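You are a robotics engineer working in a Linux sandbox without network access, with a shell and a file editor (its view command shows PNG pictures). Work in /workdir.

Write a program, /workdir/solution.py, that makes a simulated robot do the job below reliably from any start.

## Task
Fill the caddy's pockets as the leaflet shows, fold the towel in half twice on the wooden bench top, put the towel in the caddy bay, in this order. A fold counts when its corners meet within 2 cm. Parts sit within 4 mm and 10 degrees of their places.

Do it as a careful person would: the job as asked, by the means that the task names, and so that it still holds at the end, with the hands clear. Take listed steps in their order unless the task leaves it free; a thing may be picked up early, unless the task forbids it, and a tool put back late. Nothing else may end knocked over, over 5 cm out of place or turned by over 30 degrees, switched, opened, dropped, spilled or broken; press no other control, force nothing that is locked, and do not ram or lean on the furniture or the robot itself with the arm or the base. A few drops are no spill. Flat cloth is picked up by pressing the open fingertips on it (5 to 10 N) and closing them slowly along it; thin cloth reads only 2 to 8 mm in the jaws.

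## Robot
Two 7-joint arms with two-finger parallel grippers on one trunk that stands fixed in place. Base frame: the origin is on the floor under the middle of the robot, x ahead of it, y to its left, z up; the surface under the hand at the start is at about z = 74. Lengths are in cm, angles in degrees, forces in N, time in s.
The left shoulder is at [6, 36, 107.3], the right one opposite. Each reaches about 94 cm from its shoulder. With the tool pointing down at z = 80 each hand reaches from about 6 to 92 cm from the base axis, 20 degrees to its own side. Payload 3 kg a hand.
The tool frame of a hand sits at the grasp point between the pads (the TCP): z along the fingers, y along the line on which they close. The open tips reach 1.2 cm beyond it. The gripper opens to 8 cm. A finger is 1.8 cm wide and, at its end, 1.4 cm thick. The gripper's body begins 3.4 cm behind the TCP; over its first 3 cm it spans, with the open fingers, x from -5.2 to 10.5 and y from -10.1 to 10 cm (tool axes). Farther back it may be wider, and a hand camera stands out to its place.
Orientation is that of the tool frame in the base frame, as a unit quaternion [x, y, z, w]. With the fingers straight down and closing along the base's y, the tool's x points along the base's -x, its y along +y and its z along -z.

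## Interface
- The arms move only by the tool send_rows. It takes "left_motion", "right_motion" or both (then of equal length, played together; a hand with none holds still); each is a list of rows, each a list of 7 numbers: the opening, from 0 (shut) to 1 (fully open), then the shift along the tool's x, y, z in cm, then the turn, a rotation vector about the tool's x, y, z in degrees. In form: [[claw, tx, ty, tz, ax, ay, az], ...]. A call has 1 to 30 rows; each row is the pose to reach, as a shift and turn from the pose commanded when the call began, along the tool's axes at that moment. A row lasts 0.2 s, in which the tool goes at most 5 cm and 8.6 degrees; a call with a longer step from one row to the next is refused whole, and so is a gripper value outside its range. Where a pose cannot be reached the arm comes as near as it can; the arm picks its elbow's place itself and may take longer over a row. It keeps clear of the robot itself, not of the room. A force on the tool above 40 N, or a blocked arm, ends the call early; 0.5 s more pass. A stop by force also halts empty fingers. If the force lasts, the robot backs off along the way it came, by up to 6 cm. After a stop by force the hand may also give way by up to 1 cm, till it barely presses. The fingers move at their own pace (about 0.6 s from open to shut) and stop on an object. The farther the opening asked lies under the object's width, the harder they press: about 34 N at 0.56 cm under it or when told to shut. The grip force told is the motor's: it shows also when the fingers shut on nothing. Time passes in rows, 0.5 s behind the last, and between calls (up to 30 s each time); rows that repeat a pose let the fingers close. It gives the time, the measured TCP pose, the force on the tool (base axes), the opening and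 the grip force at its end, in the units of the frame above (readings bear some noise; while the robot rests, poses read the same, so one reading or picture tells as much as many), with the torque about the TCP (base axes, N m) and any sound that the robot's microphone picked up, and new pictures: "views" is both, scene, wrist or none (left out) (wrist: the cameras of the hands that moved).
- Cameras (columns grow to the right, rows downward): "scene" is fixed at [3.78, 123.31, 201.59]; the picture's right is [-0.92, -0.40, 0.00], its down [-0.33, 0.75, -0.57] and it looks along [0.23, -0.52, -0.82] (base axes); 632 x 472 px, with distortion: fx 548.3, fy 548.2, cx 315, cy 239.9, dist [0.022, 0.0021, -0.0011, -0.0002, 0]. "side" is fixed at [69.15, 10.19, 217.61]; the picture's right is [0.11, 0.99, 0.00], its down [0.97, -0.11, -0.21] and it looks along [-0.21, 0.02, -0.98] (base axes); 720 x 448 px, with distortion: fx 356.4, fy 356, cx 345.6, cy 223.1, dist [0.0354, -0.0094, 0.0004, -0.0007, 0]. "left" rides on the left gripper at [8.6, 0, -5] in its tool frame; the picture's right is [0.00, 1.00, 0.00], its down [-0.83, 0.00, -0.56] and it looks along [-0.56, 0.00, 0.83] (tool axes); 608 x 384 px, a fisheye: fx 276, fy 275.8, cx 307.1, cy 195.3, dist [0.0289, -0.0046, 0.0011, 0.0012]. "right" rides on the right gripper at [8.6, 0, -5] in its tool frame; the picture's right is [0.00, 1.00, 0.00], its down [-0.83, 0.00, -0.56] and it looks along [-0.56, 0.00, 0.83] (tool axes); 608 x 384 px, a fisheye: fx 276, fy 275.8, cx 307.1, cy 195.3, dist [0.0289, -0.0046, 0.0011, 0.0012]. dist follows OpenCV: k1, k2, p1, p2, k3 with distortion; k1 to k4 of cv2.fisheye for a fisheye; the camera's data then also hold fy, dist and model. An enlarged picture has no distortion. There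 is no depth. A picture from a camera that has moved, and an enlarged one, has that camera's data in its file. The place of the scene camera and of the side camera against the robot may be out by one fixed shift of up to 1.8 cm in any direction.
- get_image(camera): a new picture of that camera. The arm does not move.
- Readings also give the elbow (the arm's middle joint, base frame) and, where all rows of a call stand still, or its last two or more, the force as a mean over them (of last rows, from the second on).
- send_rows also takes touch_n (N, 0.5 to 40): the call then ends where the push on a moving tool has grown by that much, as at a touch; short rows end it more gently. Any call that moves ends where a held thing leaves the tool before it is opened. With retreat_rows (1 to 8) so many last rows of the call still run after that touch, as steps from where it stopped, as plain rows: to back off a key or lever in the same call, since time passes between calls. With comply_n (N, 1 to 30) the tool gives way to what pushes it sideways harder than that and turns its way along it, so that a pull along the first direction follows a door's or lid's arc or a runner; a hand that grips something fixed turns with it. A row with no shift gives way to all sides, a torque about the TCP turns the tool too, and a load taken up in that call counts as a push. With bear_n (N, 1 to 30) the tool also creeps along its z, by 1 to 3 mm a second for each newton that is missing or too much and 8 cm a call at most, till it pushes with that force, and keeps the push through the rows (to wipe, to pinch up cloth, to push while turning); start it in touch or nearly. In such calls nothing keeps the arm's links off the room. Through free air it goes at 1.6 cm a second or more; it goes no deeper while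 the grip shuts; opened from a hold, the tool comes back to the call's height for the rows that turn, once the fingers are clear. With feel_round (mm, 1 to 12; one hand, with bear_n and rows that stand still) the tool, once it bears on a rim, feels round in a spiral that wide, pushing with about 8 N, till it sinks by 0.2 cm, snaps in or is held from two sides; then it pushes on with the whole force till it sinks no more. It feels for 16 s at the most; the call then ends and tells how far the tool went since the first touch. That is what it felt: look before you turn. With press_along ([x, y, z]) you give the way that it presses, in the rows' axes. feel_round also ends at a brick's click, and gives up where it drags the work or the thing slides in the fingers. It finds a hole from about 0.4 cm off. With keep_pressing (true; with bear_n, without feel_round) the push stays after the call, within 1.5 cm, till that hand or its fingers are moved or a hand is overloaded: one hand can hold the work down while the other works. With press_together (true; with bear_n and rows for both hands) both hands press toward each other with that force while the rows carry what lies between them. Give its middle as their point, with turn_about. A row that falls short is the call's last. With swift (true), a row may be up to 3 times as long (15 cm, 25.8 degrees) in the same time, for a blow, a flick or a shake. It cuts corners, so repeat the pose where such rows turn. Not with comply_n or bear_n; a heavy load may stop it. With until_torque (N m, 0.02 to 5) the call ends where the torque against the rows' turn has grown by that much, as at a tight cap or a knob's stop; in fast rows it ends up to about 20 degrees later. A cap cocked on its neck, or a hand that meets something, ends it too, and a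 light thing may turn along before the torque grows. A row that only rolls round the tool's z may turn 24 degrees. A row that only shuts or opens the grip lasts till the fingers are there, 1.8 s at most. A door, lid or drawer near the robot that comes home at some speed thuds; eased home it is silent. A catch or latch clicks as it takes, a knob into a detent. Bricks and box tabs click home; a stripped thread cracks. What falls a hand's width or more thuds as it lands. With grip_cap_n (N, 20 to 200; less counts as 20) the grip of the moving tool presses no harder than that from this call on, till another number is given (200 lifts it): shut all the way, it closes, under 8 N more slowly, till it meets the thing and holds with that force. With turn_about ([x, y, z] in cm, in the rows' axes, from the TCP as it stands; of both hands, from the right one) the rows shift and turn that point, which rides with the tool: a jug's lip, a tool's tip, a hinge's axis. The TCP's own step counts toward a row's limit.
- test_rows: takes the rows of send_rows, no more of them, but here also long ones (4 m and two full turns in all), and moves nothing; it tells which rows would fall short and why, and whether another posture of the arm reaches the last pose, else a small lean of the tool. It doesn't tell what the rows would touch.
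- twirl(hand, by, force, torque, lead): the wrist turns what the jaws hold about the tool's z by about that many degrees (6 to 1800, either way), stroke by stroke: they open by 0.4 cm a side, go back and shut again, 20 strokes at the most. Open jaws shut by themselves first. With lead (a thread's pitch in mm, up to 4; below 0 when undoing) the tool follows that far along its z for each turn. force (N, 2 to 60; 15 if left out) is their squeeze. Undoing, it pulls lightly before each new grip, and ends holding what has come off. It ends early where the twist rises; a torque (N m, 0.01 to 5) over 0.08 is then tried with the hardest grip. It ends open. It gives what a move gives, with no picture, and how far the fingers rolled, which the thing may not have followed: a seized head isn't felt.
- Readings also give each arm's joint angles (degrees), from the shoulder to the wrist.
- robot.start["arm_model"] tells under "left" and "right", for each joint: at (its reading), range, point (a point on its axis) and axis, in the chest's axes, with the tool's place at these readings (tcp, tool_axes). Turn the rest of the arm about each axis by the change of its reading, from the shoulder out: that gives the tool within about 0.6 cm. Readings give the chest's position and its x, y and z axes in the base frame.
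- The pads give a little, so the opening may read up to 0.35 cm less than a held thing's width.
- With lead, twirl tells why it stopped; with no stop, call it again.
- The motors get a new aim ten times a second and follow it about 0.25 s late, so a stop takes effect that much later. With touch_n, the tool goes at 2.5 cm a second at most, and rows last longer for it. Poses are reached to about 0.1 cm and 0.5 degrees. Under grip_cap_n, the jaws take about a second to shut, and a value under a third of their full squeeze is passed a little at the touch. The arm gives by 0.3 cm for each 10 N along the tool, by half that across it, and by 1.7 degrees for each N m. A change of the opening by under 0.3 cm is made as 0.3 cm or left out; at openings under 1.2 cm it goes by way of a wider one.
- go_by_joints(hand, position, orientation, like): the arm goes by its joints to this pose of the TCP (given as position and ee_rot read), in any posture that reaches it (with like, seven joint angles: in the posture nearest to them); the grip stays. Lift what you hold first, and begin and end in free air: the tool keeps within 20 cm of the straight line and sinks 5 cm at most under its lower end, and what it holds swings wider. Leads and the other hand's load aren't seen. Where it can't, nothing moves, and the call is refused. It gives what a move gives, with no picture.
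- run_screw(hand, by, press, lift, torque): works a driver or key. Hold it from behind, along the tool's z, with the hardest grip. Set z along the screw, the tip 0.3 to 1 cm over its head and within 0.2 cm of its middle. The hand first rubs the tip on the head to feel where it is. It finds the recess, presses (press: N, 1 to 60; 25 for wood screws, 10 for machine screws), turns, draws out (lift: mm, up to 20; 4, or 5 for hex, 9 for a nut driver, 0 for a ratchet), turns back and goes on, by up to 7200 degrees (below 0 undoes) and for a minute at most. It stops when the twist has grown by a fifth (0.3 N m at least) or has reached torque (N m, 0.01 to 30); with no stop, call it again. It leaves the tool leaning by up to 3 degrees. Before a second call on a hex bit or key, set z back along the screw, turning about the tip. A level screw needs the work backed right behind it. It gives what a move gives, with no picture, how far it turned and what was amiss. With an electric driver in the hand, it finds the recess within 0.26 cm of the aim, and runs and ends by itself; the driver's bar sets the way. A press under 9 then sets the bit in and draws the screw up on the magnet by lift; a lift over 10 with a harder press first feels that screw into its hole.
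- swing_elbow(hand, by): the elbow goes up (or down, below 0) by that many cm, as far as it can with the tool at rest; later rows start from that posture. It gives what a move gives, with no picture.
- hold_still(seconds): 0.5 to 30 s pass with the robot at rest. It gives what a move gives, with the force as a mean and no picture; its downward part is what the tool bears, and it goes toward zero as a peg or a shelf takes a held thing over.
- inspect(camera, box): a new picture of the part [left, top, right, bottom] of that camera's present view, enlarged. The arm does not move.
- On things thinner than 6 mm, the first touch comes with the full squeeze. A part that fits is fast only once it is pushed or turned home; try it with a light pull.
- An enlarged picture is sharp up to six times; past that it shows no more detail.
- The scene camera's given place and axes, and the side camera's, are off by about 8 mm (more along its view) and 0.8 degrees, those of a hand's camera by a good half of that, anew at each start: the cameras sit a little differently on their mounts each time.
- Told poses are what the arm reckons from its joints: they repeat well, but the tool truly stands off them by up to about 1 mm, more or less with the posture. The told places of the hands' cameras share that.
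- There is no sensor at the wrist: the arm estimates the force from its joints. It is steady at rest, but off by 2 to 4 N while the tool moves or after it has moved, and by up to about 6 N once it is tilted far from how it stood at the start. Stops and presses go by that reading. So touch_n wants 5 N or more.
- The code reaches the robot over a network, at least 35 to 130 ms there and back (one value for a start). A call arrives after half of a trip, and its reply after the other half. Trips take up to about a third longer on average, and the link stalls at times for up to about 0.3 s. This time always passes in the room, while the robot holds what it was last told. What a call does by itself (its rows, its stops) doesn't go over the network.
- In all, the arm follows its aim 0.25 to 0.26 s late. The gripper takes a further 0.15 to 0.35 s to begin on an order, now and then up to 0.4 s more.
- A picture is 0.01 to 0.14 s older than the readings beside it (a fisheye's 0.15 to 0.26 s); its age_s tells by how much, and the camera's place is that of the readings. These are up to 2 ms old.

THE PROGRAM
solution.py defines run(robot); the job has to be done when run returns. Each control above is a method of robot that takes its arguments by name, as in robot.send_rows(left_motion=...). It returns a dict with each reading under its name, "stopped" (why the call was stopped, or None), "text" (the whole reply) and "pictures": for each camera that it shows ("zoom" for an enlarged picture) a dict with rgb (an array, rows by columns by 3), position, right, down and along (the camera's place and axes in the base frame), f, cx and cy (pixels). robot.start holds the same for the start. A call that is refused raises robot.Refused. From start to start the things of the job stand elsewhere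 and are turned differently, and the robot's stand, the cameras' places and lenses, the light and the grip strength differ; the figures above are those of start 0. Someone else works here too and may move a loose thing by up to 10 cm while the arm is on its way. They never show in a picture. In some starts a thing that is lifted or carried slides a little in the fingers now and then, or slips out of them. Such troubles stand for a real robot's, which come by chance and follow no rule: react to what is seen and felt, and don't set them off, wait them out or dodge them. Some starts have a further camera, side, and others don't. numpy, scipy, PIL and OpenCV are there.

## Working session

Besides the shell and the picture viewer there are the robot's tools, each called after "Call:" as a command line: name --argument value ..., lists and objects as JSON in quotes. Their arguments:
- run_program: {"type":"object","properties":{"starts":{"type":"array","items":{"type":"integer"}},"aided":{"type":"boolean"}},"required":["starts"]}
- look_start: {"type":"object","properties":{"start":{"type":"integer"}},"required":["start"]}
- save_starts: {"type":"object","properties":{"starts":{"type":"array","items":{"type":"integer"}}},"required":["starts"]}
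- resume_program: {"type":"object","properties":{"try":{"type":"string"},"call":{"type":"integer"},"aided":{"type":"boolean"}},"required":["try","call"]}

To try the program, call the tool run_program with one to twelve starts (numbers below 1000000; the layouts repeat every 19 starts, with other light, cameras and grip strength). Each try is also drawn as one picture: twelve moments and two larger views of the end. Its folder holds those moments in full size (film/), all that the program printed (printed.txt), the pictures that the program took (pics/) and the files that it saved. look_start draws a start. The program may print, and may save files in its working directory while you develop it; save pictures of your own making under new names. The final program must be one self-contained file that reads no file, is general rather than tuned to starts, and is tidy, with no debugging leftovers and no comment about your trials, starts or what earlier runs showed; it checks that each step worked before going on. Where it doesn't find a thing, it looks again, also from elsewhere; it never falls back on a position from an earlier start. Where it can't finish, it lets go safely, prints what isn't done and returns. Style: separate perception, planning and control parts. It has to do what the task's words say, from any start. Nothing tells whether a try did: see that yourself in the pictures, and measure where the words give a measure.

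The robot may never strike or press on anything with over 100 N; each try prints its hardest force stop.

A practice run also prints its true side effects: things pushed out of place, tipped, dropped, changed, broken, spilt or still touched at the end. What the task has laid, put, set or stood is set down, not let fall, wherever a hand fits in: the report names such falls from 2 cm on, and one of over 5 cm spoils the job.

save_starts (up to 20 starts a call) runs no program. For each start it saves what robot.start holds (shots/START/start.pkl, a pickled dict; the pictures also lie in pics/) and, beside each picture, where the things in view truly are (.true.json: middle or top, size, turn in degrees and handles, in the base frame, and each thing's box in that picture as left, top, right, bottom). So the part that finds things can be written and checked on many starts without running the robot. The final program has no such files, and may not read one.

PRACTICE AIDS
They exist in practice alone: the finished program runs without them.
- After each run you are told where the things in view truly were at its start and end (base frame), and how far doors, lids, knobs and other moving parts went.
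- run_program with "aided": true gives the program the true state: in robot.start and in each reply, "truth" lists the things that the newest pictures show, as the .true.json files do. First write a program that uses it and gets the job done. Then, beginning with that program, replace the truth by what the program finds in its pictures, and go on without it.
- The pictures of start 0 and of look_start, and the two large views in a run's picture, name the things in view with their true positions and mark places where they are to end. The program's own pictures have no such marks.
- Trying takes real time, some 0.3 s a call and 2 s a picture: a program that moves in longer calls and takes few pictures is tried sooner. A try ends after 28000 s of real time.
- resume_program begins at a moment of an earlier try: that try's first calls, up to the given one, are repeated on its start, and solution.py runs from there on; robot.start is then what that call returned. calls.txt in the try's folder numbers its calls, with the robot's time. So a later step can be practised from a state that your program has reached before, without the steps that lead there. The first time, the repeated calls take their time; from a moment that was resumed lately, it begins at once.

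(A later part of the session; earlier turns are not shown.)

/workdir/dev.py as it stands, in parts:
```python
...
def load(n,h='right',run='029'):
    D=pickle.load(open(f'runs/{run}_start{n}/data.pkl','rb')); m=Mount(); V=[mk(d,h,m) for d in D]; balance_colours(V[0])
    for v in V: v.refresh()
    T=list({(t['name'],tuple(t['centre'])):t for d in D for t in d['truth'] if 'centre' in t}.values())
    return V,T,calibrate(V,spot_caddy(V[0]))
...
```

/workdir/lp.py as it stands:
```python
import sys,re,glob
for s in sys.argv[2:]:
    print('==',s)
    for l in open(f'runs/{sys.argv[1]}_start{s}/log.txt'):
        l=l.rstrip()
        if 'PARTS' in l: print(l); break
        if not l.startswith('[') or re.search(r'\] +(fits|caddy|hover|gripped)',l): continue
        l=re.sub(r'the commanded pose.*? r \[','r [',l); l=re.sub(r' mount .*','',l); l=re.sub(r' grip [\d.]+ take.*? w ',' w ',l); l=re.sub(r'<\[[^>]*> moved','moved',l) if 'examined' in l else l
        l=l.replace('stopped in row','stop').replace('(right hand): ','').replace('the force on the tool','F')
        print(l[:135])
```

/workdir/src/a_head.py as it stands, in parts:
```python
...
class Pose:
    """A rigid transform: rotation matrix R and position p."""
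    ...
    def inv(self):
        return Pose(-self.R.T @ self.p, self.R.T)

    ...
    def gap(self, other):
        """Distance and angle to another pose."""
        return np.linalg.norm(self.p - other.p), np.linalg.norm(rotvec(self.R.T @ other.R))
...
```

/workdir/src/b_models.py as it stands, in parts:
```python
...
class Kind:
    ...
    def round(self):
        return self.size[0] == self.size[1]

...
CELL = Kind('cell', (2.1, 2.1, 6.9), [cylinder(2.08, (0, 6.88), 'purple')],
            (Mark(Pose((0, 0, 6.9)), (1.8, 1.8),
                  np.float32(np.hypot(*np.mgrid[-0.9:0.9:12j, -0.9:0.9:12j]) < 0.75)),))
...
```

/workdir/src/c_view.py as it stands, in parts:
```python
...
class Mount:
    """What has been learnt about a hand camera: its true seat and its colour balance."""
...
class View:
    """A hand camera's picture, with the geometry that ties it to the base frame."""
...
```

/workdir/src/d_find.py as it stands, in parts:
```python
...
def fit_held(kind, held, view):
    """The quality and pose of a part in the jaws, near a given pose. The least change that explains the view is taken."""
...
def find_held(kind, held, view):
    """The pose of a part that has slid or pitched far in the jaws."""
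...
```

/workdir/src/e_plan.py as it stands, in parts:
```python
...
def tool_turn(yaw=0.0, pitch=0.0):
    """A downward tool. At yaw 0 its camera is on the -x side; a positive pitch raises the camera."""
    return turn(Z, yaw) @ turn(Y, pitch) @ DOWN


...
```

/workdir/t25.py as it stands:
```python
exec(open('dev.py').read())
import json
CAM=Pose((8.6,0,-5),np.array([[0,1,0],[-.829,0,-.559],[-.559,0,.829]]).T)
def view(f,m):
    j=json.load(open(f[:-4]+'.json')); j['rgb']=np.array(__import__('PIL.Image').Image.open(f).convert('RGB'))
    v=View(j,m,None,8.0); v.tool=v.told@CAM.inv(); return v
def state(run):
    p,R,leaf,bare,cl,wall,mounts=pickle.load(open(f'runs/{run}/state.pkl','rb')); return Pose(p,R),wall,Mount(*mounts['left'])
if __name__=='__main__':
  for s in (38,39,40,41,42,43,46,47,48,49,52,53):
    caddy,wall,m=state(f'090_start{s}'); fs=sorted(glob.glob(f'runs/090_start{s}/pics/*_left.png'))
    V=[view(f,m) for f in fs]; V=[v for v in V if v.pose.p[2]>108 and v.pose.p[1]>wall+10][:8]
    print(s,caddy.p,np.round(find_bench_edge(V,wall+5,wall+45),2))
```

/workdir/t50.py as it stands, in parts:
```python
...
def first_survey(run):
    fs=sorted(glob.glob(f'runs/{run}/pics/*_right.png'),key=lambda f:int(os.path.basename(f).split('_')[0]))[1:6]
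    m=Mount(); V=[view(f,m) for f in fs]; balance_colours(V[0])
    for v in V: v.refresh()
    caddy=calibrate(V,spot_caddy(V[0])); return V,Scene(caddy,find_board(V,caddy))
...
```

```bash
cd /workdir; cat > t63.py <<'EOF'
import re,glob,collections
S=collections.defaultdict(lambda:[0,0,0]); per=collections.defaultdict(list)
for d in sorted(glob.glob('runs/0[23]*_start*')+glob.glob('runs/10[134]_start*')):
    try: L=open(d+'/log.txt').read().splitlines()
    except: continue
    cur=None
    for l in L:
        m=re.search(r'\] plan (.*?) (HOME|ASIDE).* w ([\d.]+) open',l)
        if m: cur=(m[1],m[3]); got=False
        if cur and 'gripped' in l: S[cur][0]+=1; got=True
        if cur and got and 'left the tool' in l and 'right' in l: S[cur][1]+=1; per[d].append(cur)
        m=re.search(r'held.*err \[(.*?)\]',l)
        if cur and got and m and max(abs(float(x)) for x in m[1].split())>0.5: S[cur][2]+=1; per[d].append(('slid',)+cur); got=False
        if 'PARTS' in l: break
for k in sorted(S): print(k,S[k])
for d in per: print(d,per[d])
EOF
python t63.py; python lp.py 104 1113 | cut -c1-130 | awk '/out of reach/{n++; if(n>1) next} !/out of reach/{n=0} {print}' | grep -vE "held.*(q0\.[5-9])|seat short -?0\.[01]|stop [0-9] F changed" | head -70
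```

```text
('battery pack', '2.0') [21, 1, 1]
('battery pack', '5.6') [42, 3, 1]
('cell', '2.08') [132, 6, 10]
('fuse case', '2.26') [9, 0, 0]
('fuse case', '4.4') [5, 0, 0]
('fuse case', '4.46') [57, 3, 2]
('grease pot', '3.34') [59, 6, 0]
('motor', '3.6') [79, 5, 8]
('servo', '2.0') [5, 0, 0]
('servo', '4.12') [1, 0, 0]
('servo', '5.4') [65, 7, 1]
runs/032_start2 [('servo', '5.4'), ('servo', '5.4')]
runs/032_start9 [('slid', 'cell', '2.08')]
runs/033_start10 [('fuse case', '4.46'), ('slid', 'fuse case', '4.46')]
runs/101_start77 [('slid', 'cell', '2.08'), ('slid', 'cell', '2.08')]
runs/101_start80 [('grease pot', '3.34')]
runs/101_start89 [('slid', 'battery pack', '5.6')]
runs/101_start90 [('slid', 'motor', '3.6')]
runs/103_start1065 [('grease pot', '3.34')]
runs/103_start1073 [('slid', 'cell', '2.08')]
runs/103_start1075 [('slid', 'cell', '2.08')]
runs/103_start1080 [('grease pot', '3.34')]
runs/103_start1081 [('battery pack', '5.6'), ('slid', 'battery pack', '2.0'), ('cell', '2.08'), ('slid', 'cell', '2.08'), ('cell', '2.08'), ('slid', 'motor', '3.6'), ('slid', 'motor', '3.6'), ('motor', '3.6'), ('slid', 'motor', '3.6'), ('slid', 'motor', '3.6'), ('motor', '3.6'), ('slid', 'motor', '3.6'), ('slid', 'motor', '3.6')]
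runs/103_start1092 [('battery pack', '5.6')]
runs/104_start1102 [('battery pack', '2.0')]
runs/104_start1105 [('battery pack', '5.6'), ('slid', 'cell', '2.08'), ('cell', '2.08')]
runs/104_start1106 [('slid', 'cell', '2.08'), ('slid', 'cell', '2.08')]
runs/104_start1108 [('motor', '3.6'), ('fuse case', '4.46')]
runs/104_start1109 [('slid', 'fuse case', '4.46'), ('fuse case', '4.46'), ('servo', '5.4'), ('servo', '5.4'), ('servo', '5.4'), ('slid', 'servo', '5.4'), ('servo', '5.4')]
runs/104_start1113 [('motor', '3.6'), ('slid', 'motor', '3.6'), ('grease pot', '3.34'), ('grease pot', '3.34')]
runs/104_start1115 [('cell', '2.08')]
runs/104_start1119 [('cell', '2.08'), ('motor', '3.6'), ('cell', '2.08'), ('grease pot', '3.34')]
runs/104_start1120 [('servo', '5.4'), ('slid', 'cell', '2.08')]
== 1113
[72] survey <[50.26  9.09 74.  ] yaw 0.6 z [0. 0. 1.]>
[86] plan battery pack HOME w 5.6 open 7.4
[130] placed battery pack [-0.1  -0.07  0.  ] q0.82 | err [-0.11 -0.19  0.  ] T0.0/0 y0.2
[134] plan cell HOME w 2.08 open 3.88
[170] placed cell [-0.19 -0.07  0.  ] q0.96 | err [-0.12 -0.18 -0.06] T0.0/0 y36.7
[173] plan cell HOME w 2.08 open 3.88
[204] placed cell [0.06 0.09 0.  ] q0.78 | err [ 0.19  0.02 -0.06] T0.0/0 y-0.3
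[218] examined motor [ 49.76 -22.87  75.8 ] T90 q0.69 moved [ 0.16 21.01] | err [ 0.09  0.03 -0.  ] T90.0/90 y-179.4
[223] plan motor ASIDE w 3.6 open 5.4
[239]    116.2 stop 4 the held thing left the tool; r [ 49.91 -24.72  79.7 ] F[-2.8  2.9  1. ] w1.05 [[4.78, 93.8]]
[245] held [ 0.01 -0.01  0.02] pitch -0.0 q0.19 w1.05 | err [ 0.04 -0.5   3.76] T77.9/90 y-95.1
[250] FAILED motor
[284] survey <[50.37  9.15 74.  ] yaw 0.5 z [0. 0. 1.]>
[304] examined motor [ 50.08 -22.89  75.79] T90 q0.61 moved [ 0.24 13.28] | err [ 0.02  0.01 -0.01] T90.0/90 y-178.7
[306] plan motor ASIDE w 3.6 open 5.4
[359] examined motor [ 49.83 -29.29  76.6 ] T0 q0.57 moved [0.27 7.93] | err [-0.07  0.01  0.  ] T0.0/0 y-94.1
[366] plan motor HOME w 3.6 open 5.4
[400] placed motor [-0.05 -0.04  0.  ] q0.95 | err [-0.01 -0.17  0.  ] T0.0/0 y178.8
[404] plan fuse case HOME w 4.46 open 6.26
[452] placed fuse case [-0.03  0.02  0.  ] q0.94 | err [-0.   -0.18  0.  ] T0.0/0 y0.1
[460] plan grease pot HOME w 3.34 open 5.14
[475]    257.0 stop 7 the held thing left the tool; r [45.35 -4.14 84.39] F[-1.7  2.1  0.9] w0.0 [[3.9, 10.24]]
[475] FAILED grease pot
[511] survey <[50.35  9.13 74.  ] yaw 0.6 z [0. 0. 1.]>
[535] examined grease pot [48.69 -6.98 77.07] T25 q0.59 moved [  0.18 152.21] | err [-0.01 -0.09  0.05] T25.4/25 y-13.5
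[541] plan grease pot ASIDE w 3.34 open 5.14
[567] held [ 0.04 -0.19  0.02] pitch 0.0 q0.45 w3.12 | err [ 0.14 -0.11  0.12] T0.2/1 y-152.8
[596] examined grease pot [ 48.47 -29.33  76.5 ] T0 q0.67 moved [ 0.17 20.87] | err [ 0.17 -0.03 -0.02] T0.0/0 y-172.9
[601] plan grease pot HOME w 3.34 open 5.14
[615]    340.7 stop 7 the held thing left the tool; r [ 44.7  -10.72  84.5 ] F[-1.2  2.5  0.3] w0.0 [[9.96, 10.86]]
[615] FAILED grease pot
[648] survey <[50.4   9.14 74.  ] yaw 0.6 z [0. 0. 1.]>
[668] examined grease pot [ 44.03 -21.63  75.66] T90 q0.81 moved [ 0.19 25.91] | err [ 0.03 -0.01  0.06] T90.0/90 y-179.4
[674] plan grease pot ASIDE w 3.34 open 5.14
[691]    SHORT [[4.68, 73.26]] [<[ 46.3  -29.39  81.76] yaw -160.0 z [-0.86 -0.31 -0.41]>] s: [-144.0, -30.7, 154.5, 122.0, -157.7
[694] held [ 0.05 -0.04  0.05] pitch 0.0 q0.49 w3.12 | err [0.25 0.2  0.01] T64.8/65 y-119.5
[695]    out of reach <[ 46.27 -29.22  78.22] yaw -140.0 z [-0.7  -0.59 -0.41]> from <[ 44.33 -25.15  81.5 ] yaw -123.8 z [-0.01 -
[697]    SHORT [[4.82, 72.84]] [<[ 46.35 -29.33  79.66] yaw -160.0 z [-0.86 -0.31 -0.41]>] int angles: [-143.8, -31.2, 154.3, 121.
[704]    SHORT [[4.75, 72.65]] [<[ 46.36 -29.27  79.6 ] yaw -160.0 z [-0.86 -0.31 -0.41]>] t_joint angles: [-143.2, -31.2, 153.8, 
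[709]    SHORT [[4.65, 72.22]] [<[ 46.37 -29.21  79.52] yaw -160.0 z [-0.86 -0.31 -0.41]>] ht_joint angles: [-142.8, -31.6, 153.5,
[710]    SHORT [[5.34, 72.07]] [<[ 46.37 -29.21  77.97] yaw -160.0 z [-0.86 -0.31 -0.41]>] ght_joint angles: [-141.9, -31.7, 152.8
[713]    SHORT [[4.27, 0.0]] [<[ 44.1  -25.48  86.03] yaw -124.7 z [-0.01 -0.04 -1.  ]>] nt angles: [-141.0, -30.8, 151.7, 122.6, 
[715]    SHORT [[6.33, 30.32]] [<[ 47.86 -34.62  88.08] yaw -70.0 z [-0.07  0.18 -0.98]>] .9, -24.2, 163.4, 123.7, -160.7, -32.8, 
[719]    SHORT [[4.38, 57.23]] [<[ 45.96 -29.51  89.3 ] yaw -160.0 z [-0.23 -0.08 -0.97]>] ngles: [-158.9, -23.6, 162.8, 123.8, -1
[723]    SHORT [[4.68, 103.39]] [<[ 44.14 -24.38  88.08] yaw 110.0 z [ 0.07 -0.18 -0.98]>] ht_joint angles: [-133.7, -24.6, 135.0,
[725] examined grease pot [ 46.  -29.5  76.5] T0 q0.00 moved [0. 0.] | err [ 4.4  -4.7   0.88] T0.0/90 y55.0
[725] FAILED grease pot
[727]    SHORT [[26.38, 38.3]] [<[ 42.78 -12.   106.53] yaw -180.0 z [-0.24  0.   -0.97]>] nt angles: [-132.3, -24.8, 133.6, 129.9
[732]    SHORT [[31.22, 92.03]] [<[45.35  1.56 96.44] yaw 120.0 z [ 0.05 -0.09 -0.99]>] t_joint angles: [-131.0, -24.7, 132.6, 130
[735]    SHORT [[20.56, 28.12]] [<[42.52 -9.14 94.55] yaw -150.0 z [-0.32 -0.19 -0.93]>] t angles: [-129.4, -24.9, 131.3, 130.7, -
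[739]    SHORT [[7.45, 38.75]] [<[ 51.09 -24.61  94.64] yaw -90.0 z [ 0.    0.24 -0.97]>]  angles: [-157.7, -18.0, 163.6, 124.3, -
[742]    SHORT [[23.43, 81.66]] [<[62.4  -9.76 94.55] yaw -50.0 z [ 0.21 -0.25 -0.95]>] oint angles: [-157.6, -18.2, 163.6, 124.1,
[749] survey <[50.33  9.43 74.  ] yaw 0.6 z [0. 0. 1.]>
[760]    SHORT [[3.6, 58.23]] [<[ 41.73 -25.02  88.47] yaw -34.4 z [ 0.2  -0.14 -0.97]>] t angles: [-145.9, -14.4, 154.2, 134.4, -
[763]    SHORT [[7.89, 103.13]] [<[ 46.75 -22.94  87.25] yaw 22.1 z [-0.18 -0.07 -0.98]>] nt angles: [-147.9, -15.5, 156.0, 133.1,
[766] examined grease pot [ 41.82 -24.82  75.67] T90 q0.81 moved [ 0.21 11.34] | err [0.23 0.   0.07] T90.0/90 y0.7
[773]    out of reach <[ 40.84 -26.26  75.99] yaw -124.3 z [ 0.23  0.34 -0.91]> from <[ 40.27 -27.44  87.32] yaw -80.6 z [ 0.01  0
[779] plan grease pot ASIDE w 3.34 open 5.14
[803] held [ 0.03 -0.14  0.02] pitch -0.0 q0.42 w3.12 | err [ 0.08  0.19 -0.02] T0.3/2 y131.1
[815]    SHORT [[3.05, 54.21]] [<[ 40.5  -40.17  88.08] yaw -130.0 z [ 0.12  0.15 -0.98]>] s: [-111.4, -39.5, 115.4, 131.6, -163.4
[818]    SHORT [[4.65, 129.73]] [<[ 43.97 -35.97  89.3 ] yaw 140.0 z [-0.19  0.16 -0.97]>] ht_joint angles: [-111.4, -39.3, 115.1,
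[822]    SHORT [[4.08, 90.41]] [<[ 42.98 -34.36  87.05] yaw 177.0 z [-0.13 -0.01 -0.99]>] t angles: [-111.9, -37.6, 115.5, 132.2, 
[824] examined grease pot [ 43.98 -36.17  76.66] T2 q0.72 moved [  0.19 124.59] | err [0.18 0.03 0.14] T1.5/0 y6.4
[830]    out of reach <[ 43.98 -36.22  78.46] yaw -135.0 z [-0.    0.03 -1.  ]> from <[ 41.38 -38.02  86.22] yaw -94.6 z [ 0.03 -0
[850] plan grease pot HOME w 3.34 open 5.14
[875] held [-0.09 -0.11 -0.02] pitch 0.0 q0.37 w3.12 | err [0.01 0.14 0.13] T0.1/1 y98.0
[885] held [-0.05 -0.03  0.07] pitch 0.0 q0.36 w3.12 | err [0.01 0.12 0.1 ] T0.1/1 y98.8
[900]    487.6 stop 3 it sank and bears again, or is held from two sides; r [43.24 -0.94 79.08] F[-5.01  1.58  2.7 ] w3.12 [[1.71,
[900] FEEL grease pot depth 1.79 went [ 0.18 -0.01 -1.7 ] ['stop 3 it sank and bears again, or is held from two sides; the command
```

```bash
cd /workdir; cat > t64.py <<'EOF'
exec(open('t50.py').read())
import time
m=Mount(np.array([0.23,0.2,0.14,0,0,0.])); P='runs/104_start1120/pics/'
V,sc=first_survey('104_start1120'); m=V[0].mount
held=Pose((0,0,5.3),tool_turn(0)).inv()
for a,b in (('077','078'),('085','086'),('104','105'),('137','138')):
    v=view(P+a+'_right.png',m); z=view(P+b+'_zoom.png',m); z.tool=v.tool
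    v=View(dict(json.load(open(P+a+'_right.json')),rgb=v.raw),m,v.tool,2.02); z=View(dict(json.load(open(P+b+'_zoom.json')),rgb=z.raw),m,v.tool,2.02)
    q,f=fit_held(CELL,held,z); t=time.time(); g=find_held(CELL,held,v); t=time.time()-t; q2,f2=fit_held(CELL,g,v); q3,f3=fit_held(CELL,held,v)
    print(a,round(q,2),f.p-held.p,'wide',g.p-held.p,round(q2,2),round(f2.gap(held)[1],1),'plain',round(q3,2),round(t,1))
EOF
python t64.py 2>&1 | grep -v fits; rm -f log.txt; grep -h "\] caddy \[" runs/104_start11{02,04,05,06,07,08,09,10,13,15,19}/log.txt | grep -o "q[0-9.]*" | sort | uniq -c | head -12 | tr '\n' ' '; for k in 2.0 3.5 3.1 5. 4.4 1.9; do echo; echo -n "w$k: "; grep -h "\] held.* w$k" runs/104_*/log.txt | grep -o " q[0-9.]*" | tr -d ' q' | sort -n | awk '{a[NR]=$1} END{print a[1],a[int(NR/10)+1],a[int(NR/4)+1],a[int(NR/2)+1],a[NR],NR}'; done
```

```text
077 0.51 [ 0.02 -0.07  0.  ] wide [ 0.07 -0.16  2.49] 0.86 4.3 plain 0.5 0.2
085 0.49 [ 0.02 -0.06  0.  ] wide [ 0.09 -0.14  2.5 ] 0.86 4.0 plain 0.51 0.2
104 0.52 [ 0.04 -0.09  0.  ] wide [ 0.09 -0.17  2.47] 0.85 4.3 plain 0.5 0.2
137 0.73 [-0.03 -0.04 -0.02] wide [-0.52 -0.04  0.53] 0.92 11.0 plain 0.73 0.2
      1 q0.53       2 q0.67       1 q0.76       2 q0.78       4 q0.80       4 q0.81       5 q0.82       5 q0.83       7 q0.84       6 q0.85      14 q0.86      11 q0.87 
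w2.0: 0.42 0.52 0.72 0.75 0.99 57

w3.5: 0.26 0.35 0.42 0.49 0.80 66

w3.1: 0.24 0.28 0.32 0.36 0.73 38

w5.: 0.50 0.51 0.60 0.65 0.98 45

w4.4: 0.35 0.43 0.47 0.80 0.99 41

w1.9: 0.47 0.47 0.54 0.81 0.97 18
```

```bash
cd /workdir; python lf.py 104 1104 1110 1115 1119 1113 2>&1 | grep -v "changed by as much" | grep -v "SHORT.*yaw\|left the tool" | cut -c1-210
```

```text
== 1104 PARTS [] 250.8 r by joints righ r 
 SPREAD 448.1 #16 z [0.1, 0.2, 2.3, 0.1] ['0.25', '0.25'] 
   [38.7 15.69] [1.16 2.19 2.4 1.28] pairs 0.7 1.2 max 39.6 [[0.0,0.0,0.3],[0.4,0.6,0.1],[0.5,-38.0,0.1],[-0.2,-39.0,0.3]] REDO r r by joints left 
 SPREAD 692.3 #38 z [0.1, 1.3, 0.9, 0.1] ['0.3', '0.25'] 
   [38.42 14.97] [1.06 1.67 1.86 0.47] pairs 0.3 0.9 max 39.2 [[0.0,0.0,0.3],[0.1,-0.3,0.2],[0.8,-39.2,0.1],[0.0,-38.9,0.1]] clamped 0.4 w1 0.3 
   [19.96 15.45] [1.16 1.8 1.87 0.39] pairs 1.0 0.3 max 3.8 [[0.0,0.0,0.4],[0.9,0.1,0.9],[-1.3,-2.9,0.1],[-1.2,-2.6,0.2]] REDO r r r 
   !  1017.0 stopped in row 10 (left hand): the force on the tool passed its limit at 40 N (the readings  
 SPREAD 1136.1 #75 z [0.4, 0.8, 0.9, 0.1] ['0.28', '0.3'] 
   [39.27 14.06] [0.33 0.73 0.73 0.27] pairs 0.5 0.9 max 38.9 [[0.0,0.0,0.6],[0.2,0.0,0.1],[0.0,-38.8,0.1],[-0.3,-38.9,0.9]] clamped 0.33 w1 0.2 
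   [21.13 13.75] [1.03 0.83 1.68 0.93] pairs 2.2 2.5 max 2.5 [[0.0,0.0,0.1],[-1.6,-1.4,0.5],[-1.5,-1.8,0.6],[-0.3,0.3,1.1]] REDO r 
   !  1342.0 stopped in row 6 (left hand): the force on the tool passed its limit at 40 N (the readings a 
 SPREAD 1377.4 #91 z [1.0, 0.2, 0.5, 0.1] ['0.25', '0.25'] 
   [39.36 14.57] [0.61 0.93 1.55 0.18] pairs 1.4 1.3 max 39.8 [[0.0,0.0,1.2],[0.4,-1.2,0.5],[0.4,-39.8,0.6],[-0.7,-39.1,0.3]] clamped 0.38 w1 0.4 
   [19.6 14.4] [1.15 0.54 0.95 0.13] pairs 1.7 0.6 max 2.0 [[0.0,0.0,0.1],[0.9,-1.0,1.2],[-0.7,-1.5,1.2],[-0.2,-1.2,1.4]] pressed 1.8 
   [19.86 14.43] [1.16 0.6 0.79 0.88] pairs 1.1 0.5 max 2.5 [[0.0,0.0,-1.5],[-0.2,-0.8,-0.7],[-1.7,-1.4,-0.4],[-1.4,-1.0,-0.3]] clamp 2.9 hang 3.1 turned 3.0 STUCK it takes too lon 
== 1110 
   !  366.4 stopped in row 7 (left hand): the force on the tool passed its limit at 40 N (the readings ar r r r 
 SPREAD 575.3 #32 z [0.1, 0.6, 0.3, 1.6] ['0.29', '0.24'] 
   [39.46 14.04] [0.26 0.92 0.89 0.12] pairs 0.2 1.8 max 39.3 [[0.0,0.0,0.5],[0.1,-0.2,0.4],[0.7,-39.3,0.1],[0.1,-38.8,1.7]] clamped 0.41 w1 0.48 
   [19.81 13.84] [0.55 0.63 0.38 0.42] pairs 1.4 1.5 max 2.3 [[0.0,0.0,0.4],[-0.9,-1.0,0.1],[-0.9,-0.2,0.8],[-0.4,-0.2,2.2]] pressed 2.1 REDO r 
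   !  801.8 stopped in row 7 (left hand): the force on the tool passed its limit at 40 N (the readings ar r 
   !  845.3 stopped in row 6 (left hand): the force on the tool passed its limit at 40 N (the readings ar r r r 
 SPREAD 1070.5 #65 z [0.8, 1.6, 1.0, 0.1] ['0.29', '0.22'] 
   [39.86 14.05] [0.24 0.65 1.16 1.54] pairs 0.8 2.9 max 39.1 [[0.0,0.0,0.9],[0.2,0.0,0.1],[2.3,-39.0,0.8],[-0.5,-38.8,0.1]] clamped 0.41 w1 0.49 
   [19.82 15.2] [0.92 1.32 1.07 0.72] pairs 1.3 3.9 max 3.9 [[0.0,0.0,0.1],[0.1,-0.6,1.3],[-0.2,-1.6,1.6],[0.8,1.9,0.1]] REDO r 
   !  1288.8 stopped in row 8 (left hand): the force on the tool passed its limit at 40 N (the readings a by joints righ r 
   !  1349.6 stopped in row 7 (left hand): the force on the tool passed its limit at 40 N (the readings a by joints left r 
 SPREAD 1435.1 #91 z [0.3, 0.3, 0.1, 1.3] ['0.24', '0.27'] 
   [40.21 15.1] [0.69 1.72 2.71 0.11] pairs 1.9 6.8 max 38.4 [[0.0,0.0,0.4],[0.1,-1.9,0.1],[5.4,-36.3,0.1],[-1.1,-38.4,0.3]] REDO r r STUCK it takes too lon 
== 1115 
   !  373.6 stopped in row 6 (left hand): the force on the tool passed its limit at 40 N (the readings ar 
 SPREAD 472.5 #9 z [0.1, 1.9, 0.1, 0.1] ['0.25', '0.25'] 
   [39.07 14.62] [0.63 1.36 1.26 0.16] pairs 0.4 1.2 max 39.4 [[0.0,0.0,0.1],[0.3,0.3,0.1],[1.3,-39.1,0.1],[0.1,-38.8,0.1]] clamped 0.65 w1 0.42 
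   [20.35 14.12] [0.87 0.72 0.92 0.81] pairs 0.7 1.5 max 2.1 [[0.0,0.0,0.4],[-0.2,-0.5,0.9],[-1.2,-1.7,0.5],[-0.1,-0.8,0.9]] pressed 2.1 
   [20.86 14.15] [0.98 0.89 0.62 0.3] pairs 0.4 1.6 max 2.0 [[0.0,0.0,-0.2],[-0.3,-0.3,-0.1],[-1.3,-1.5,-0.3],[-0.1,-0.6,0.2]] clamp 2.6 hang 2.8 turned 2.9 down 3.0 by joints left 
   [20.09 14.55] [0.84 0.65 1.11 0.45] pairs 0.7 1.0 max 2.1 [[0.0,0.0,1.2],[0.0,0.5,1.7],[1.0,1.8,1.3],[0.1,1.3,1.5]] REDO r r 
 SPREAD 890.8 #35 z [0.1, 1.0, 0.1, 1.1] ['0.25', '0.25'] 
   [39.45 14.39] [0.18 0.96 0.96 0.15] pairs 0.5 1.5 max 39.5 [[0.0,0.0,0.2],[0.3,0.4,0.1],[-0.1,-39.1,0.3],[-0.6,-38.5,1.6]] clamped 0.4 w1 0.45 
   [20.05 13.82] [0.53 0.38 0.56 0.22] pairs 0.5 1.2 max 1.7 [[0.0,0.0,0.4],[-0.1,-0.4,0.7],[-0.5,-0.2,1.0],[0.0,0.1,2.1]] pressed 1.5 REDO r r 
 SPREAD 1248.9 #60 z [0.1, 0.3, 0.9, 1.7] ['0.25', '0.35'] 
   [39.26 14.36] [0.67 1.18 1.87 0.05] pairs 0.7 2.1 max 39.6 [[0.0,0.0,0.1],[0.4,-0.6,0.1],[0.6,-39.6,0.8],[1.0,-37.9,1.9]] clamped 0.45 w1 0.23 
   [20.85 14.71] [1.08 1.85 1.7 0.8] pairs 3.0 2.7 max 4.9 [[0.0,0.0,0.8],[-1.5,-2.6,1.3],[-0.1,0.5,1.1],[2.4,0.3,2.0]] REDO r 
 SPREAD 1490.9 #76 z [0.1, 2.0, 1.2, 1.0] ['0.25', '0.25'] 
   [39.26 14.31] [0.39 0.94 1.56 0.11] pairs 0.6 2.9 max 38.5 [[0.0,0.0,0.2],[0.6,0.0,0.1],[3.6,-37.8,1.7],[1.1,-38.4,3.0]] clamped 0.3 w1 0.8 STUCK it takes too lon RESULT ['the t 
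== 1119 
 SPREAD 660.1 #11 z [0.1, 1.8, 0.7, 0.3] ['0.24', '0.24'] 
   [38.63 14.56] [0.45 0.96 1.46 0.3] pairs 2.0 0.3 max 39.0 [[0.0,0.0,2.2],[1.8,-0.4,1.5],[-0.2,-38.8,0.1],[-0.4,-39.0,0.3]] clamped 0.4 w1 0.29 
   [19.84 13.83] [0.64 0.47 0.35 0.2] pairs 1.5 0.5 max 1.9 [[0.0,0.0,0.1],[-0.1,-1.3,0.9],[-0.1,0.1,1.4],[-0.1,0.3,1.9]] pressed 1.5 
   [20.39 14.28] [0.51 0.53 0.36 0.98] pairs 1.8 0.8 max 1.8 [[0.0,0.0,-1.2],[-1.0,-1.3,-0.5],[-0.8,0.1,-0.4],[-1.0,0.3,0.3]] clamp 1.6 hang 1.5 turned 1.8 down 1.8 by joints left 
   [19.51 13.86] [0.49 0.49 0.3 0.32] pairs 1.3 0.4 max 1.3 [[0.0,0.0,0.7],[0.2,1.1,1.4],[0.3,0.7,1.6],[0.2,0.5,1.9]] pressed 1.3 REDO r 
 SPREAD 1011.6 #29 z [0.1, 0.9, 2.6, 0.1] ['0.24', '0.22'] 
   [39.19 14.46] [0.37 0.8 1.37 0.3] pairs 0.5 0.6 max 39.6 [[0.0,0.0,0.2],[0.5,-0.2,0.1],[0.2,-39.6,0.6],[-0.4,-39.4,0.5]] clamped 0.44 w1 0.46 
   [19.96 13.95] [0.69 0.38 0.54 0.33] pairs 0.7 0.8 max 1.3 [[0.0,0.0,0.1],[-0.1,-0.6,0.4],[-0.6,-0.9,0.9],[-0.3,-0.2,0.8]] pressed 1.3 
   [20.67 14.33] [0.68 0.46 0.55 1.18] pairs 0.6 0.8 max 1.3 [[0.0,0.0,-0.7],[-0.1,-0.6,-0.5],[-0.8,-0.9,-0.1],[-0.4,-0.2,-0.1]] clamp 1.4 hang 1.2 turned 1.6 down 1.5 by joints left 
   [19.42 14.12] [0.81 0.42 0.47 0.3] pairs 0.7 0.6 max 1.8 [[0.0,0.0,0.7],[0.0,0.6,1.0],[0.6,1.6,1.4],[0.3,1.1,1.4]] pressed 1.8 RESULT [] 1218 
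== 1113 
   !  853.2 stopped in row 12 (left hand): the force on the tool passed its limit at 40 N (the readings a 
 SPREAD 1493.2 #78 z [0.1, 3.1, 0.5, 0.1] ['0.23', '0.23'] 
   [38.8 14.79] [0.89 1.81 1.6 0.71] pairs 1.2 1.3 max 40.0 [[0.0,0.0,0.3],[0.3,1.1,0.6],[0.2,-37.8,0.2],[-0.4,-38.9,0.3]] clamped 0.39 w1 0.39 STUCK it takes too lon RESULT ['the b 
```

```bash
cd /workdir; wc -l src/*.py; cat src/g_parts.py
```

```text
   133 src/a_head.py
   156 src/b_models.py
   291 src/c_view.py
   422 src/d_find.py
   231 src/d_towel.py
   316 src/e_plan.py
   190 src/e_towel.py
   133 src/f_control.py
   265 src/g_parts.py
   598 src/h_towel.py
    36 src/z_run.py
  2771 total


# ======================================================================================
# The job, first step: the parts go into their pockets
# ======================================================================================

WIDE_SEARCH = (1.5, 1.0, 0.6, 0.4, 0.25, 0.2)
PARKING = {'left': Pose((36, 62, 106), tool_turn(0)), 'right': Pose((36, -45, 106), tool_turn(0))}


class Kitting:
    """Fills the caddy's pockets with the right hand."""
    hand = 'right'

    def __init__(self, arms):
        self.arms, self.scene, self.planner = arms, None, None

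    # ---- looking

    def fly(self, end, opening=None, load=None):
        """Move over everything to a pose; load is a part in the jaws and its grip."""
        start = self.arms.pose(self.hand)
        points = hand_points(OPEN)
        if load:
            points = np.vstack([points, load[1].frame.inv()(part_points(load[0].kind))])
        relief = Relief(self.scene, without=load[:1] if load else ())
        up, across, _ = flight(self.hand, start, end, relief, points)
        return self.arms.follow({self.hand: [Step(up), Step(across, opening)]})

    def view_from(self, target, yaw, slant, distance):
        pose = viewpoint(self.hand, target, yaw, slant, distance)
        if self.scene and self.scene.clutter is not None:
            self.fly(pose, OPEN)
        else:
            self.arms.go(self.hand, pose, opening=OPEN)
        return self.arms.look(self.hand)

    def sight_caddy(self):
        """A picture from above that shows the caddy, and the caddy's rough pose."""
        for y in (-12, 10, -34):
            view = self.view_from(vec(50, y, TABLE), 0, 20, 42)
            if self.scene is None:
                balance_colours(view)
            caddy = spot_caddy(view)
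            if caddy:
                return view, caddy
        raise Stuck('the caddy was not found')

    def survey(self, side=0.0):
        """Look at the caddy and the spares from five sides and bring the scene up to date."""
        first, caddy = self.sight_caddy()
        middle = caddy((0, -20, 2)) + side * Y
        views = [first] + [self.view_from(middle + offset, *angles) for offset, *angles in
                           (((0, 0, 0), -60, 40, 32), ((-9, -1, 0), 30, 12, 27),
                            ((0, -2, 0), 90, 48, 32), ((11, -1, 0), 130, 15, 27))]
        if self.scene is None:
            self.scene = Scene(calibrate(views, caddy))
            self.scene.leaflet = find_leaflet(views, self.scene.caddy)
            self.scene.right_end = self.scene.caddy.p[1] - 53
            self.planner = MovePlanner(self.hand, self.scene, functools.partial(self.arms.can_reach, self.hand))
        else:
            self.scene.move_caddy(refit_caddy(views, caddy, [], WIDE_SEARCH)[0])
        scene = self.scene
        scene.board = find_board(views, scene.caddy)
        scene.parts = list(filter(None, [find_again(part, views, scene) for part in scene.parts]))
        missing = [kind for kind, _, _ in POCKETS]
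        for part in scene.parts:
            missing.remove(part.kind)
        if missing:
            scene.parts += find_parts(views, missing, scene, (26, scene.right_end, TABLE + 0.3),
                                      (80, scene.caddy.p[1] + 15 + max(side, 0), TABLE + 9))
        map_benches(views, scene)
        LOG('survey', scene.caddy, 'mount', self.arms.mounts['right'].error, *[f'\n    {p.kind.name} {p.centre} T{p.tilt:.0f} y{heading(p.pose.R[:, 0]):.0f} q{p.quality:.2f} {"home" * scene.is_home(p)}' for p in scene.parts])  # DEV

    def examine(self, part):
        """Look at a part from both its ends and from above. Tells whether it is still there."""
        along = heading(part.pose.R[:, 2] if part.tilt > 10 else part.pose.R[:, 1])
        middle = middle_yaw(self.hand, part.centre)
        yaws = sorted((middle + wrap(along + offset - middle) for offset in (0, 180)),
                      reverse=yaw_and_lean(self.hand, self.arms.pose(self.hand))[0] > middle)
        views = [self.view_from(part.centre, yaw, slant, 21)
                 for yaw, slant in ((yaws[0], 45), (np.mean(yaws), 20), (yaws[1], 45))]
        seen = fit_part(part.kind, part.centre, views, self.scene, [part])
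        LOG('examined', part.kind.name, seen.centre, f'T{seen.tilt:.0f} q{seen.quality:.2f}', seen.pose, 'moved', np.round(seen.pose.gap(part.pose), 2), TRUE(self.arms, seen))  # DEV
        part.pose, part.sunk, part.examined = seen.pose, seen.sunk, seen.quality > 0.4
        return part.examined

    def choose_part(self, pocket):
        """The part that is to go into a pocket: one that stands upright and near it, if there is a choice."""
        for side in (0, -15, 15, None):
            spares = [p for p in self.scene.parts if p.kind is pocket[0] and not self.scene.is_home(p)]
            if spares or side is None:
                goal = self.scene.goal(pocket).p
                return min(spares, key=lambda p: p.tilt + np.linalg.norm(p.centre - goal), default=None)
            self.survey(side)

    # ---- handling

    def take(self, move):
        """Grip a part, after a last look at it. Tells whether it is in the jaws."""
        arms, hand, part, stop = self.arms, self.hand, move.part, move.take
        hover = stop.tool.shifted(7 * way_in(stop.tool))
        if not self.fly(hover, stop.opening):
            return False
        view = arms.look(hand)
        seen = rated(fit_level(part, [view], (0.6, 0.3, 0.2)), [view])
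        shift = np.linalg.norm(seen.centre - part.centre)
        LOG('hover', seen.centre - part.centre, f'turn {seen.pose.gap(part.pose)[1]:.1f} q{seen.quality:.2f}', TRUE(arms, seen))  # DEV
        if seen.quality < (0.15 if part.examined else 0.3) or shift > 0.7:
            return False
        tool = seen.pose @ part.pose.inv() @ stop.tool if seen.quality > 0.35 else stop.tool
        arms.go(hand, tool.shifted(7 * way_in(tool)))
        arms.go(hand, tool, touch_n=8)
        if np.linalg.norm(arms.pose(hand).p - tool.p) < 0.4:
            width = arms.set_jaws(hand, 0)
            LOG('gripped', width, 'of', move.grip.width, 'off', arms.pose(hand).p - tool.p, arms.force(hand))  # DEV
            if -0.5 < width - move.grip.width < 0.25:
                return True
            arms.set_jaws(hand, stop.opening)
        arms.go(hand, hover, speed=2)
        return False

    def measure_grip(self, move):
        """The grip as the camera shows it, or None if the part is gone; the caddy is checked on the way."""
        arms, hand, kind = self.arms, self.hand, move.part.kind
        if arms.width(hand) < 1.0:
            return None
        view = arms.look(hand)
        held = move.grip.frame.inv()

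        def fit(pose):
            return fit_held(kind, pose, arms.look_closer(hand, view, (view.tool @ pose)(kind.corners)))

        quality, fitted = fit(held)
        if quality < 0.4:
            better, slid_far = fit(find_held(kind, held, view))
            if better > max(quality + 0.2, 0.5):
                quality, fitted = better, slid_far
        LOG('held', fitted.p - held.p, f'pitch {rotvec(fitted.R @ held.R.T)[1]:.1f} q{quality:.2f} w{arms.width(hand)}', TRUE(arms, Part(kind, view.tool @ fitted)))  # DEV
        if move.pocket:
            parts = [Part(kind, view.tool @ fitted)] + [part for part in self.scene.parts if part is not move.part]
            caddy, share = refit_caddy([view], self.scene.caddy, parts)
            LOG('caddy', caddy.p - self.scene.caddy.p, f'{heading(caddy.R[:, 0]):.2f} q{share:.2f}')  # DEV
            if share < 0.3:
                caddy, share = refit_caddy([view], spot_caddy(view) or caddy, parts, WIDE_SEARCH)
            if share >= 0.3:
                self.scene.move_caddy(caddy)
        return replace(move.grip, frame=fitted.inv()) if quality > 0.25 else move.grip

    def carry(self, move):
        """Bring a held part over its destination, planning anew if it has turned in the jaws."""
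        for _ in range(3):
            self.fly(move.leave.tool, load=(move.part, move.grip))
            grip = self.measure_grip(move)
            if grip is None:
                return None
            move = self.planner.revised(move, grip, self.arms.pose(self.hand)) or replace(move, grip=grip, pocket=None)
            tool = self.arms.pose(self.hand)
            if np.linalg.norm((tool.p - move.leave.tool.p)[:2]) < 1.0 and tool.gap(move.leave.tool)[1] < 10:
                break
        return move

    def seat(self, move):
        """Lower a held part into its pocket. Tells whether it went in."""
        arms, hand = self.arms, self.hand
        in_caddy = self.scene.caddy.inv() @ move.leave.part
        drop = (move.leave.tool.p - move.leave.part(move.grip.frame.p))[2]
        depth = FOAM_TOP - CADDY_FLOOR

        def tool_at(height):
            return (self.scene.caddy @ in_caddy @ move.grip.frame).shifted(Z * height)

        planned = move.grip.frame
        for _ in range(3):
            arms.go(hand, Pose((*tool_at(0).p[:2], arms.pose(hand).p[2]), tool_at(0).R), tool_at(depth + 0.7), speed=2)
            move.grip = self.measure_grip(move)
            if move.grip is None:
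                return False
            shift, twist = move.grip.frame.gap(planned)
            if shift > 1.0 or twist > 10:
                break
            arms.go(hand, tool_at(depth + 0.4))
            arms.go(hand, tool_at(drop), speed=0.4, touch_n=7)
            height = arms.pose(hand).p[2] - tool_at(0).p[2]
            if 0.9 < height < depth + 0.3:
                p0 = arms.pose(hand).p  # DEV
                on_the_rim = {'feel_round': 4} if height > depth - 0.65 else {}
                arms.follow({hand: [Step(rows=3 if on_the_rim else 10)]}, bear_n=8, **on_the_rim)
                LOG('FEEL', move.part.kind.name, 'depth', round(p0[2] - tool_at(0).p[2], 2), 'went', arms.pose(hand).p - p0, [l for l in arms.reply['text'].split('\n') if 'fe' in l or 'stop' in l])  # DEV
            short = arms.pose(hand).p[2] - tool_at(drop).p[2]
            LOG('seat short', round(short, 2), arms.pose(hand).p - tool_at(drop).p, arms.force(hand))  # DEV
            if short + drop < 0.9:
                return True
        arms.go(hand, arms.pose(hand).shifted(3 * Z), speed=2)
        return False

    def let_go(self, move):
        arms, hand = self.arms, self.hand
        arms.set_jaws(hand, arms.width(hand) + 0.85)
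        arms.go(hand, arms.pose(hand).shifted(5 * Z), speed=2)

    def set_down(self, move):
        self.arms.go(self.hand, move.leave.tool.shifted(1.5 * Z), speed=2)
        self.arms.go(self.hand, move.leave.tool.shifted(-0.05 * Z), speed=0.3, touch_n=6)
        self.let_go(move)
        move.part.pose, move.part.sunk, move.part.examined = move.leave.part, 0.0, False

    def perform(self, move):
        """Carry out a move. Tells whether the part is seen to be where it should be afterwards."""
        move = self.take(move) and self.carry(move)
        if not move:
            return False
        part, pocket = move.part, move.pocket
        if pocket and not self.seat(move):
            move = move.grip and self.planner.revised(replace(move, pocket=None), move.grip, self.arms.pose(self.hand))
            move = move and self.carry(move)
            if not move:
                return False
            pocket = None
        if not pocket:
            self.set_down(move)
            return self.examine(part)
        self.let_go(move)
        view = self.arms.look(self.hand)
        part.pose, part.sunk = self.scene.goal(pocket), FOAM_TOP - CADDY_FLOOR
        self.scene.move_caddy(refit_caddy([view], self.scene.caddy, self.scene.parts)[0])
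        seen = rated(fit_level(part, [view], (0.5, 0.3, 0.2)), [view])
        LOG('placed', part.kind.name, seen.centre - part.centre, f'q{seen.quality:.2f}', TRUE(self.arms, seen))  # DEV
        return seen.quality > 0.4 and self.scene.holds(pocket, seen)

    def clear_the_row(self):
        """Stand up the parts that lie close to the pockets while there is still room to grip them."""
        for part in list(self.scene.parts):
            if part.tilt > 25 and (self.scene.caddy.inv()(part.centre))[1] > -19.5 and self.examine(part):
                move = self.planner.move_part(part, None)
                if move and not self.perform(move):
                    return self.survey()

    def fill(self, pocket):
        """Bring a part into a pocket, by as many moves and new looks as it takes."""
        patience = 8
        while patience > 0 and not self.scene.is_filled(pocket):
            part = self.choose_part(pocket)
            if self.scene.is_filled(pocket) or part is None:
                return
            there = part.tilt < 3 or part.examined or self.examine(part)
            move = there and self.planner.next_move(part, pocket)
            patience -= 4 if move is None else 1
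            if not (move and self.perform(move)):
                LOG('NO MOVE' if move is None else 'FAILED', part.kind.name)  # DEV
                self.survey()

    def run(self):
        """Fill all pockets, and return the names of the parts that are not in them in the end."""
        self.arms.go('left', PARKING['left'])
        self.survey()
        self.clear_the_row()
        for _ in range(2):
            for pocket in POCKETS:
                self.fill(pocket)
            self.survey()
            missing = [pocket[0].name for pocket in POCKETS if not self.scene.is_filled(pocket)]
            if not missing:
                break
        return missing
```

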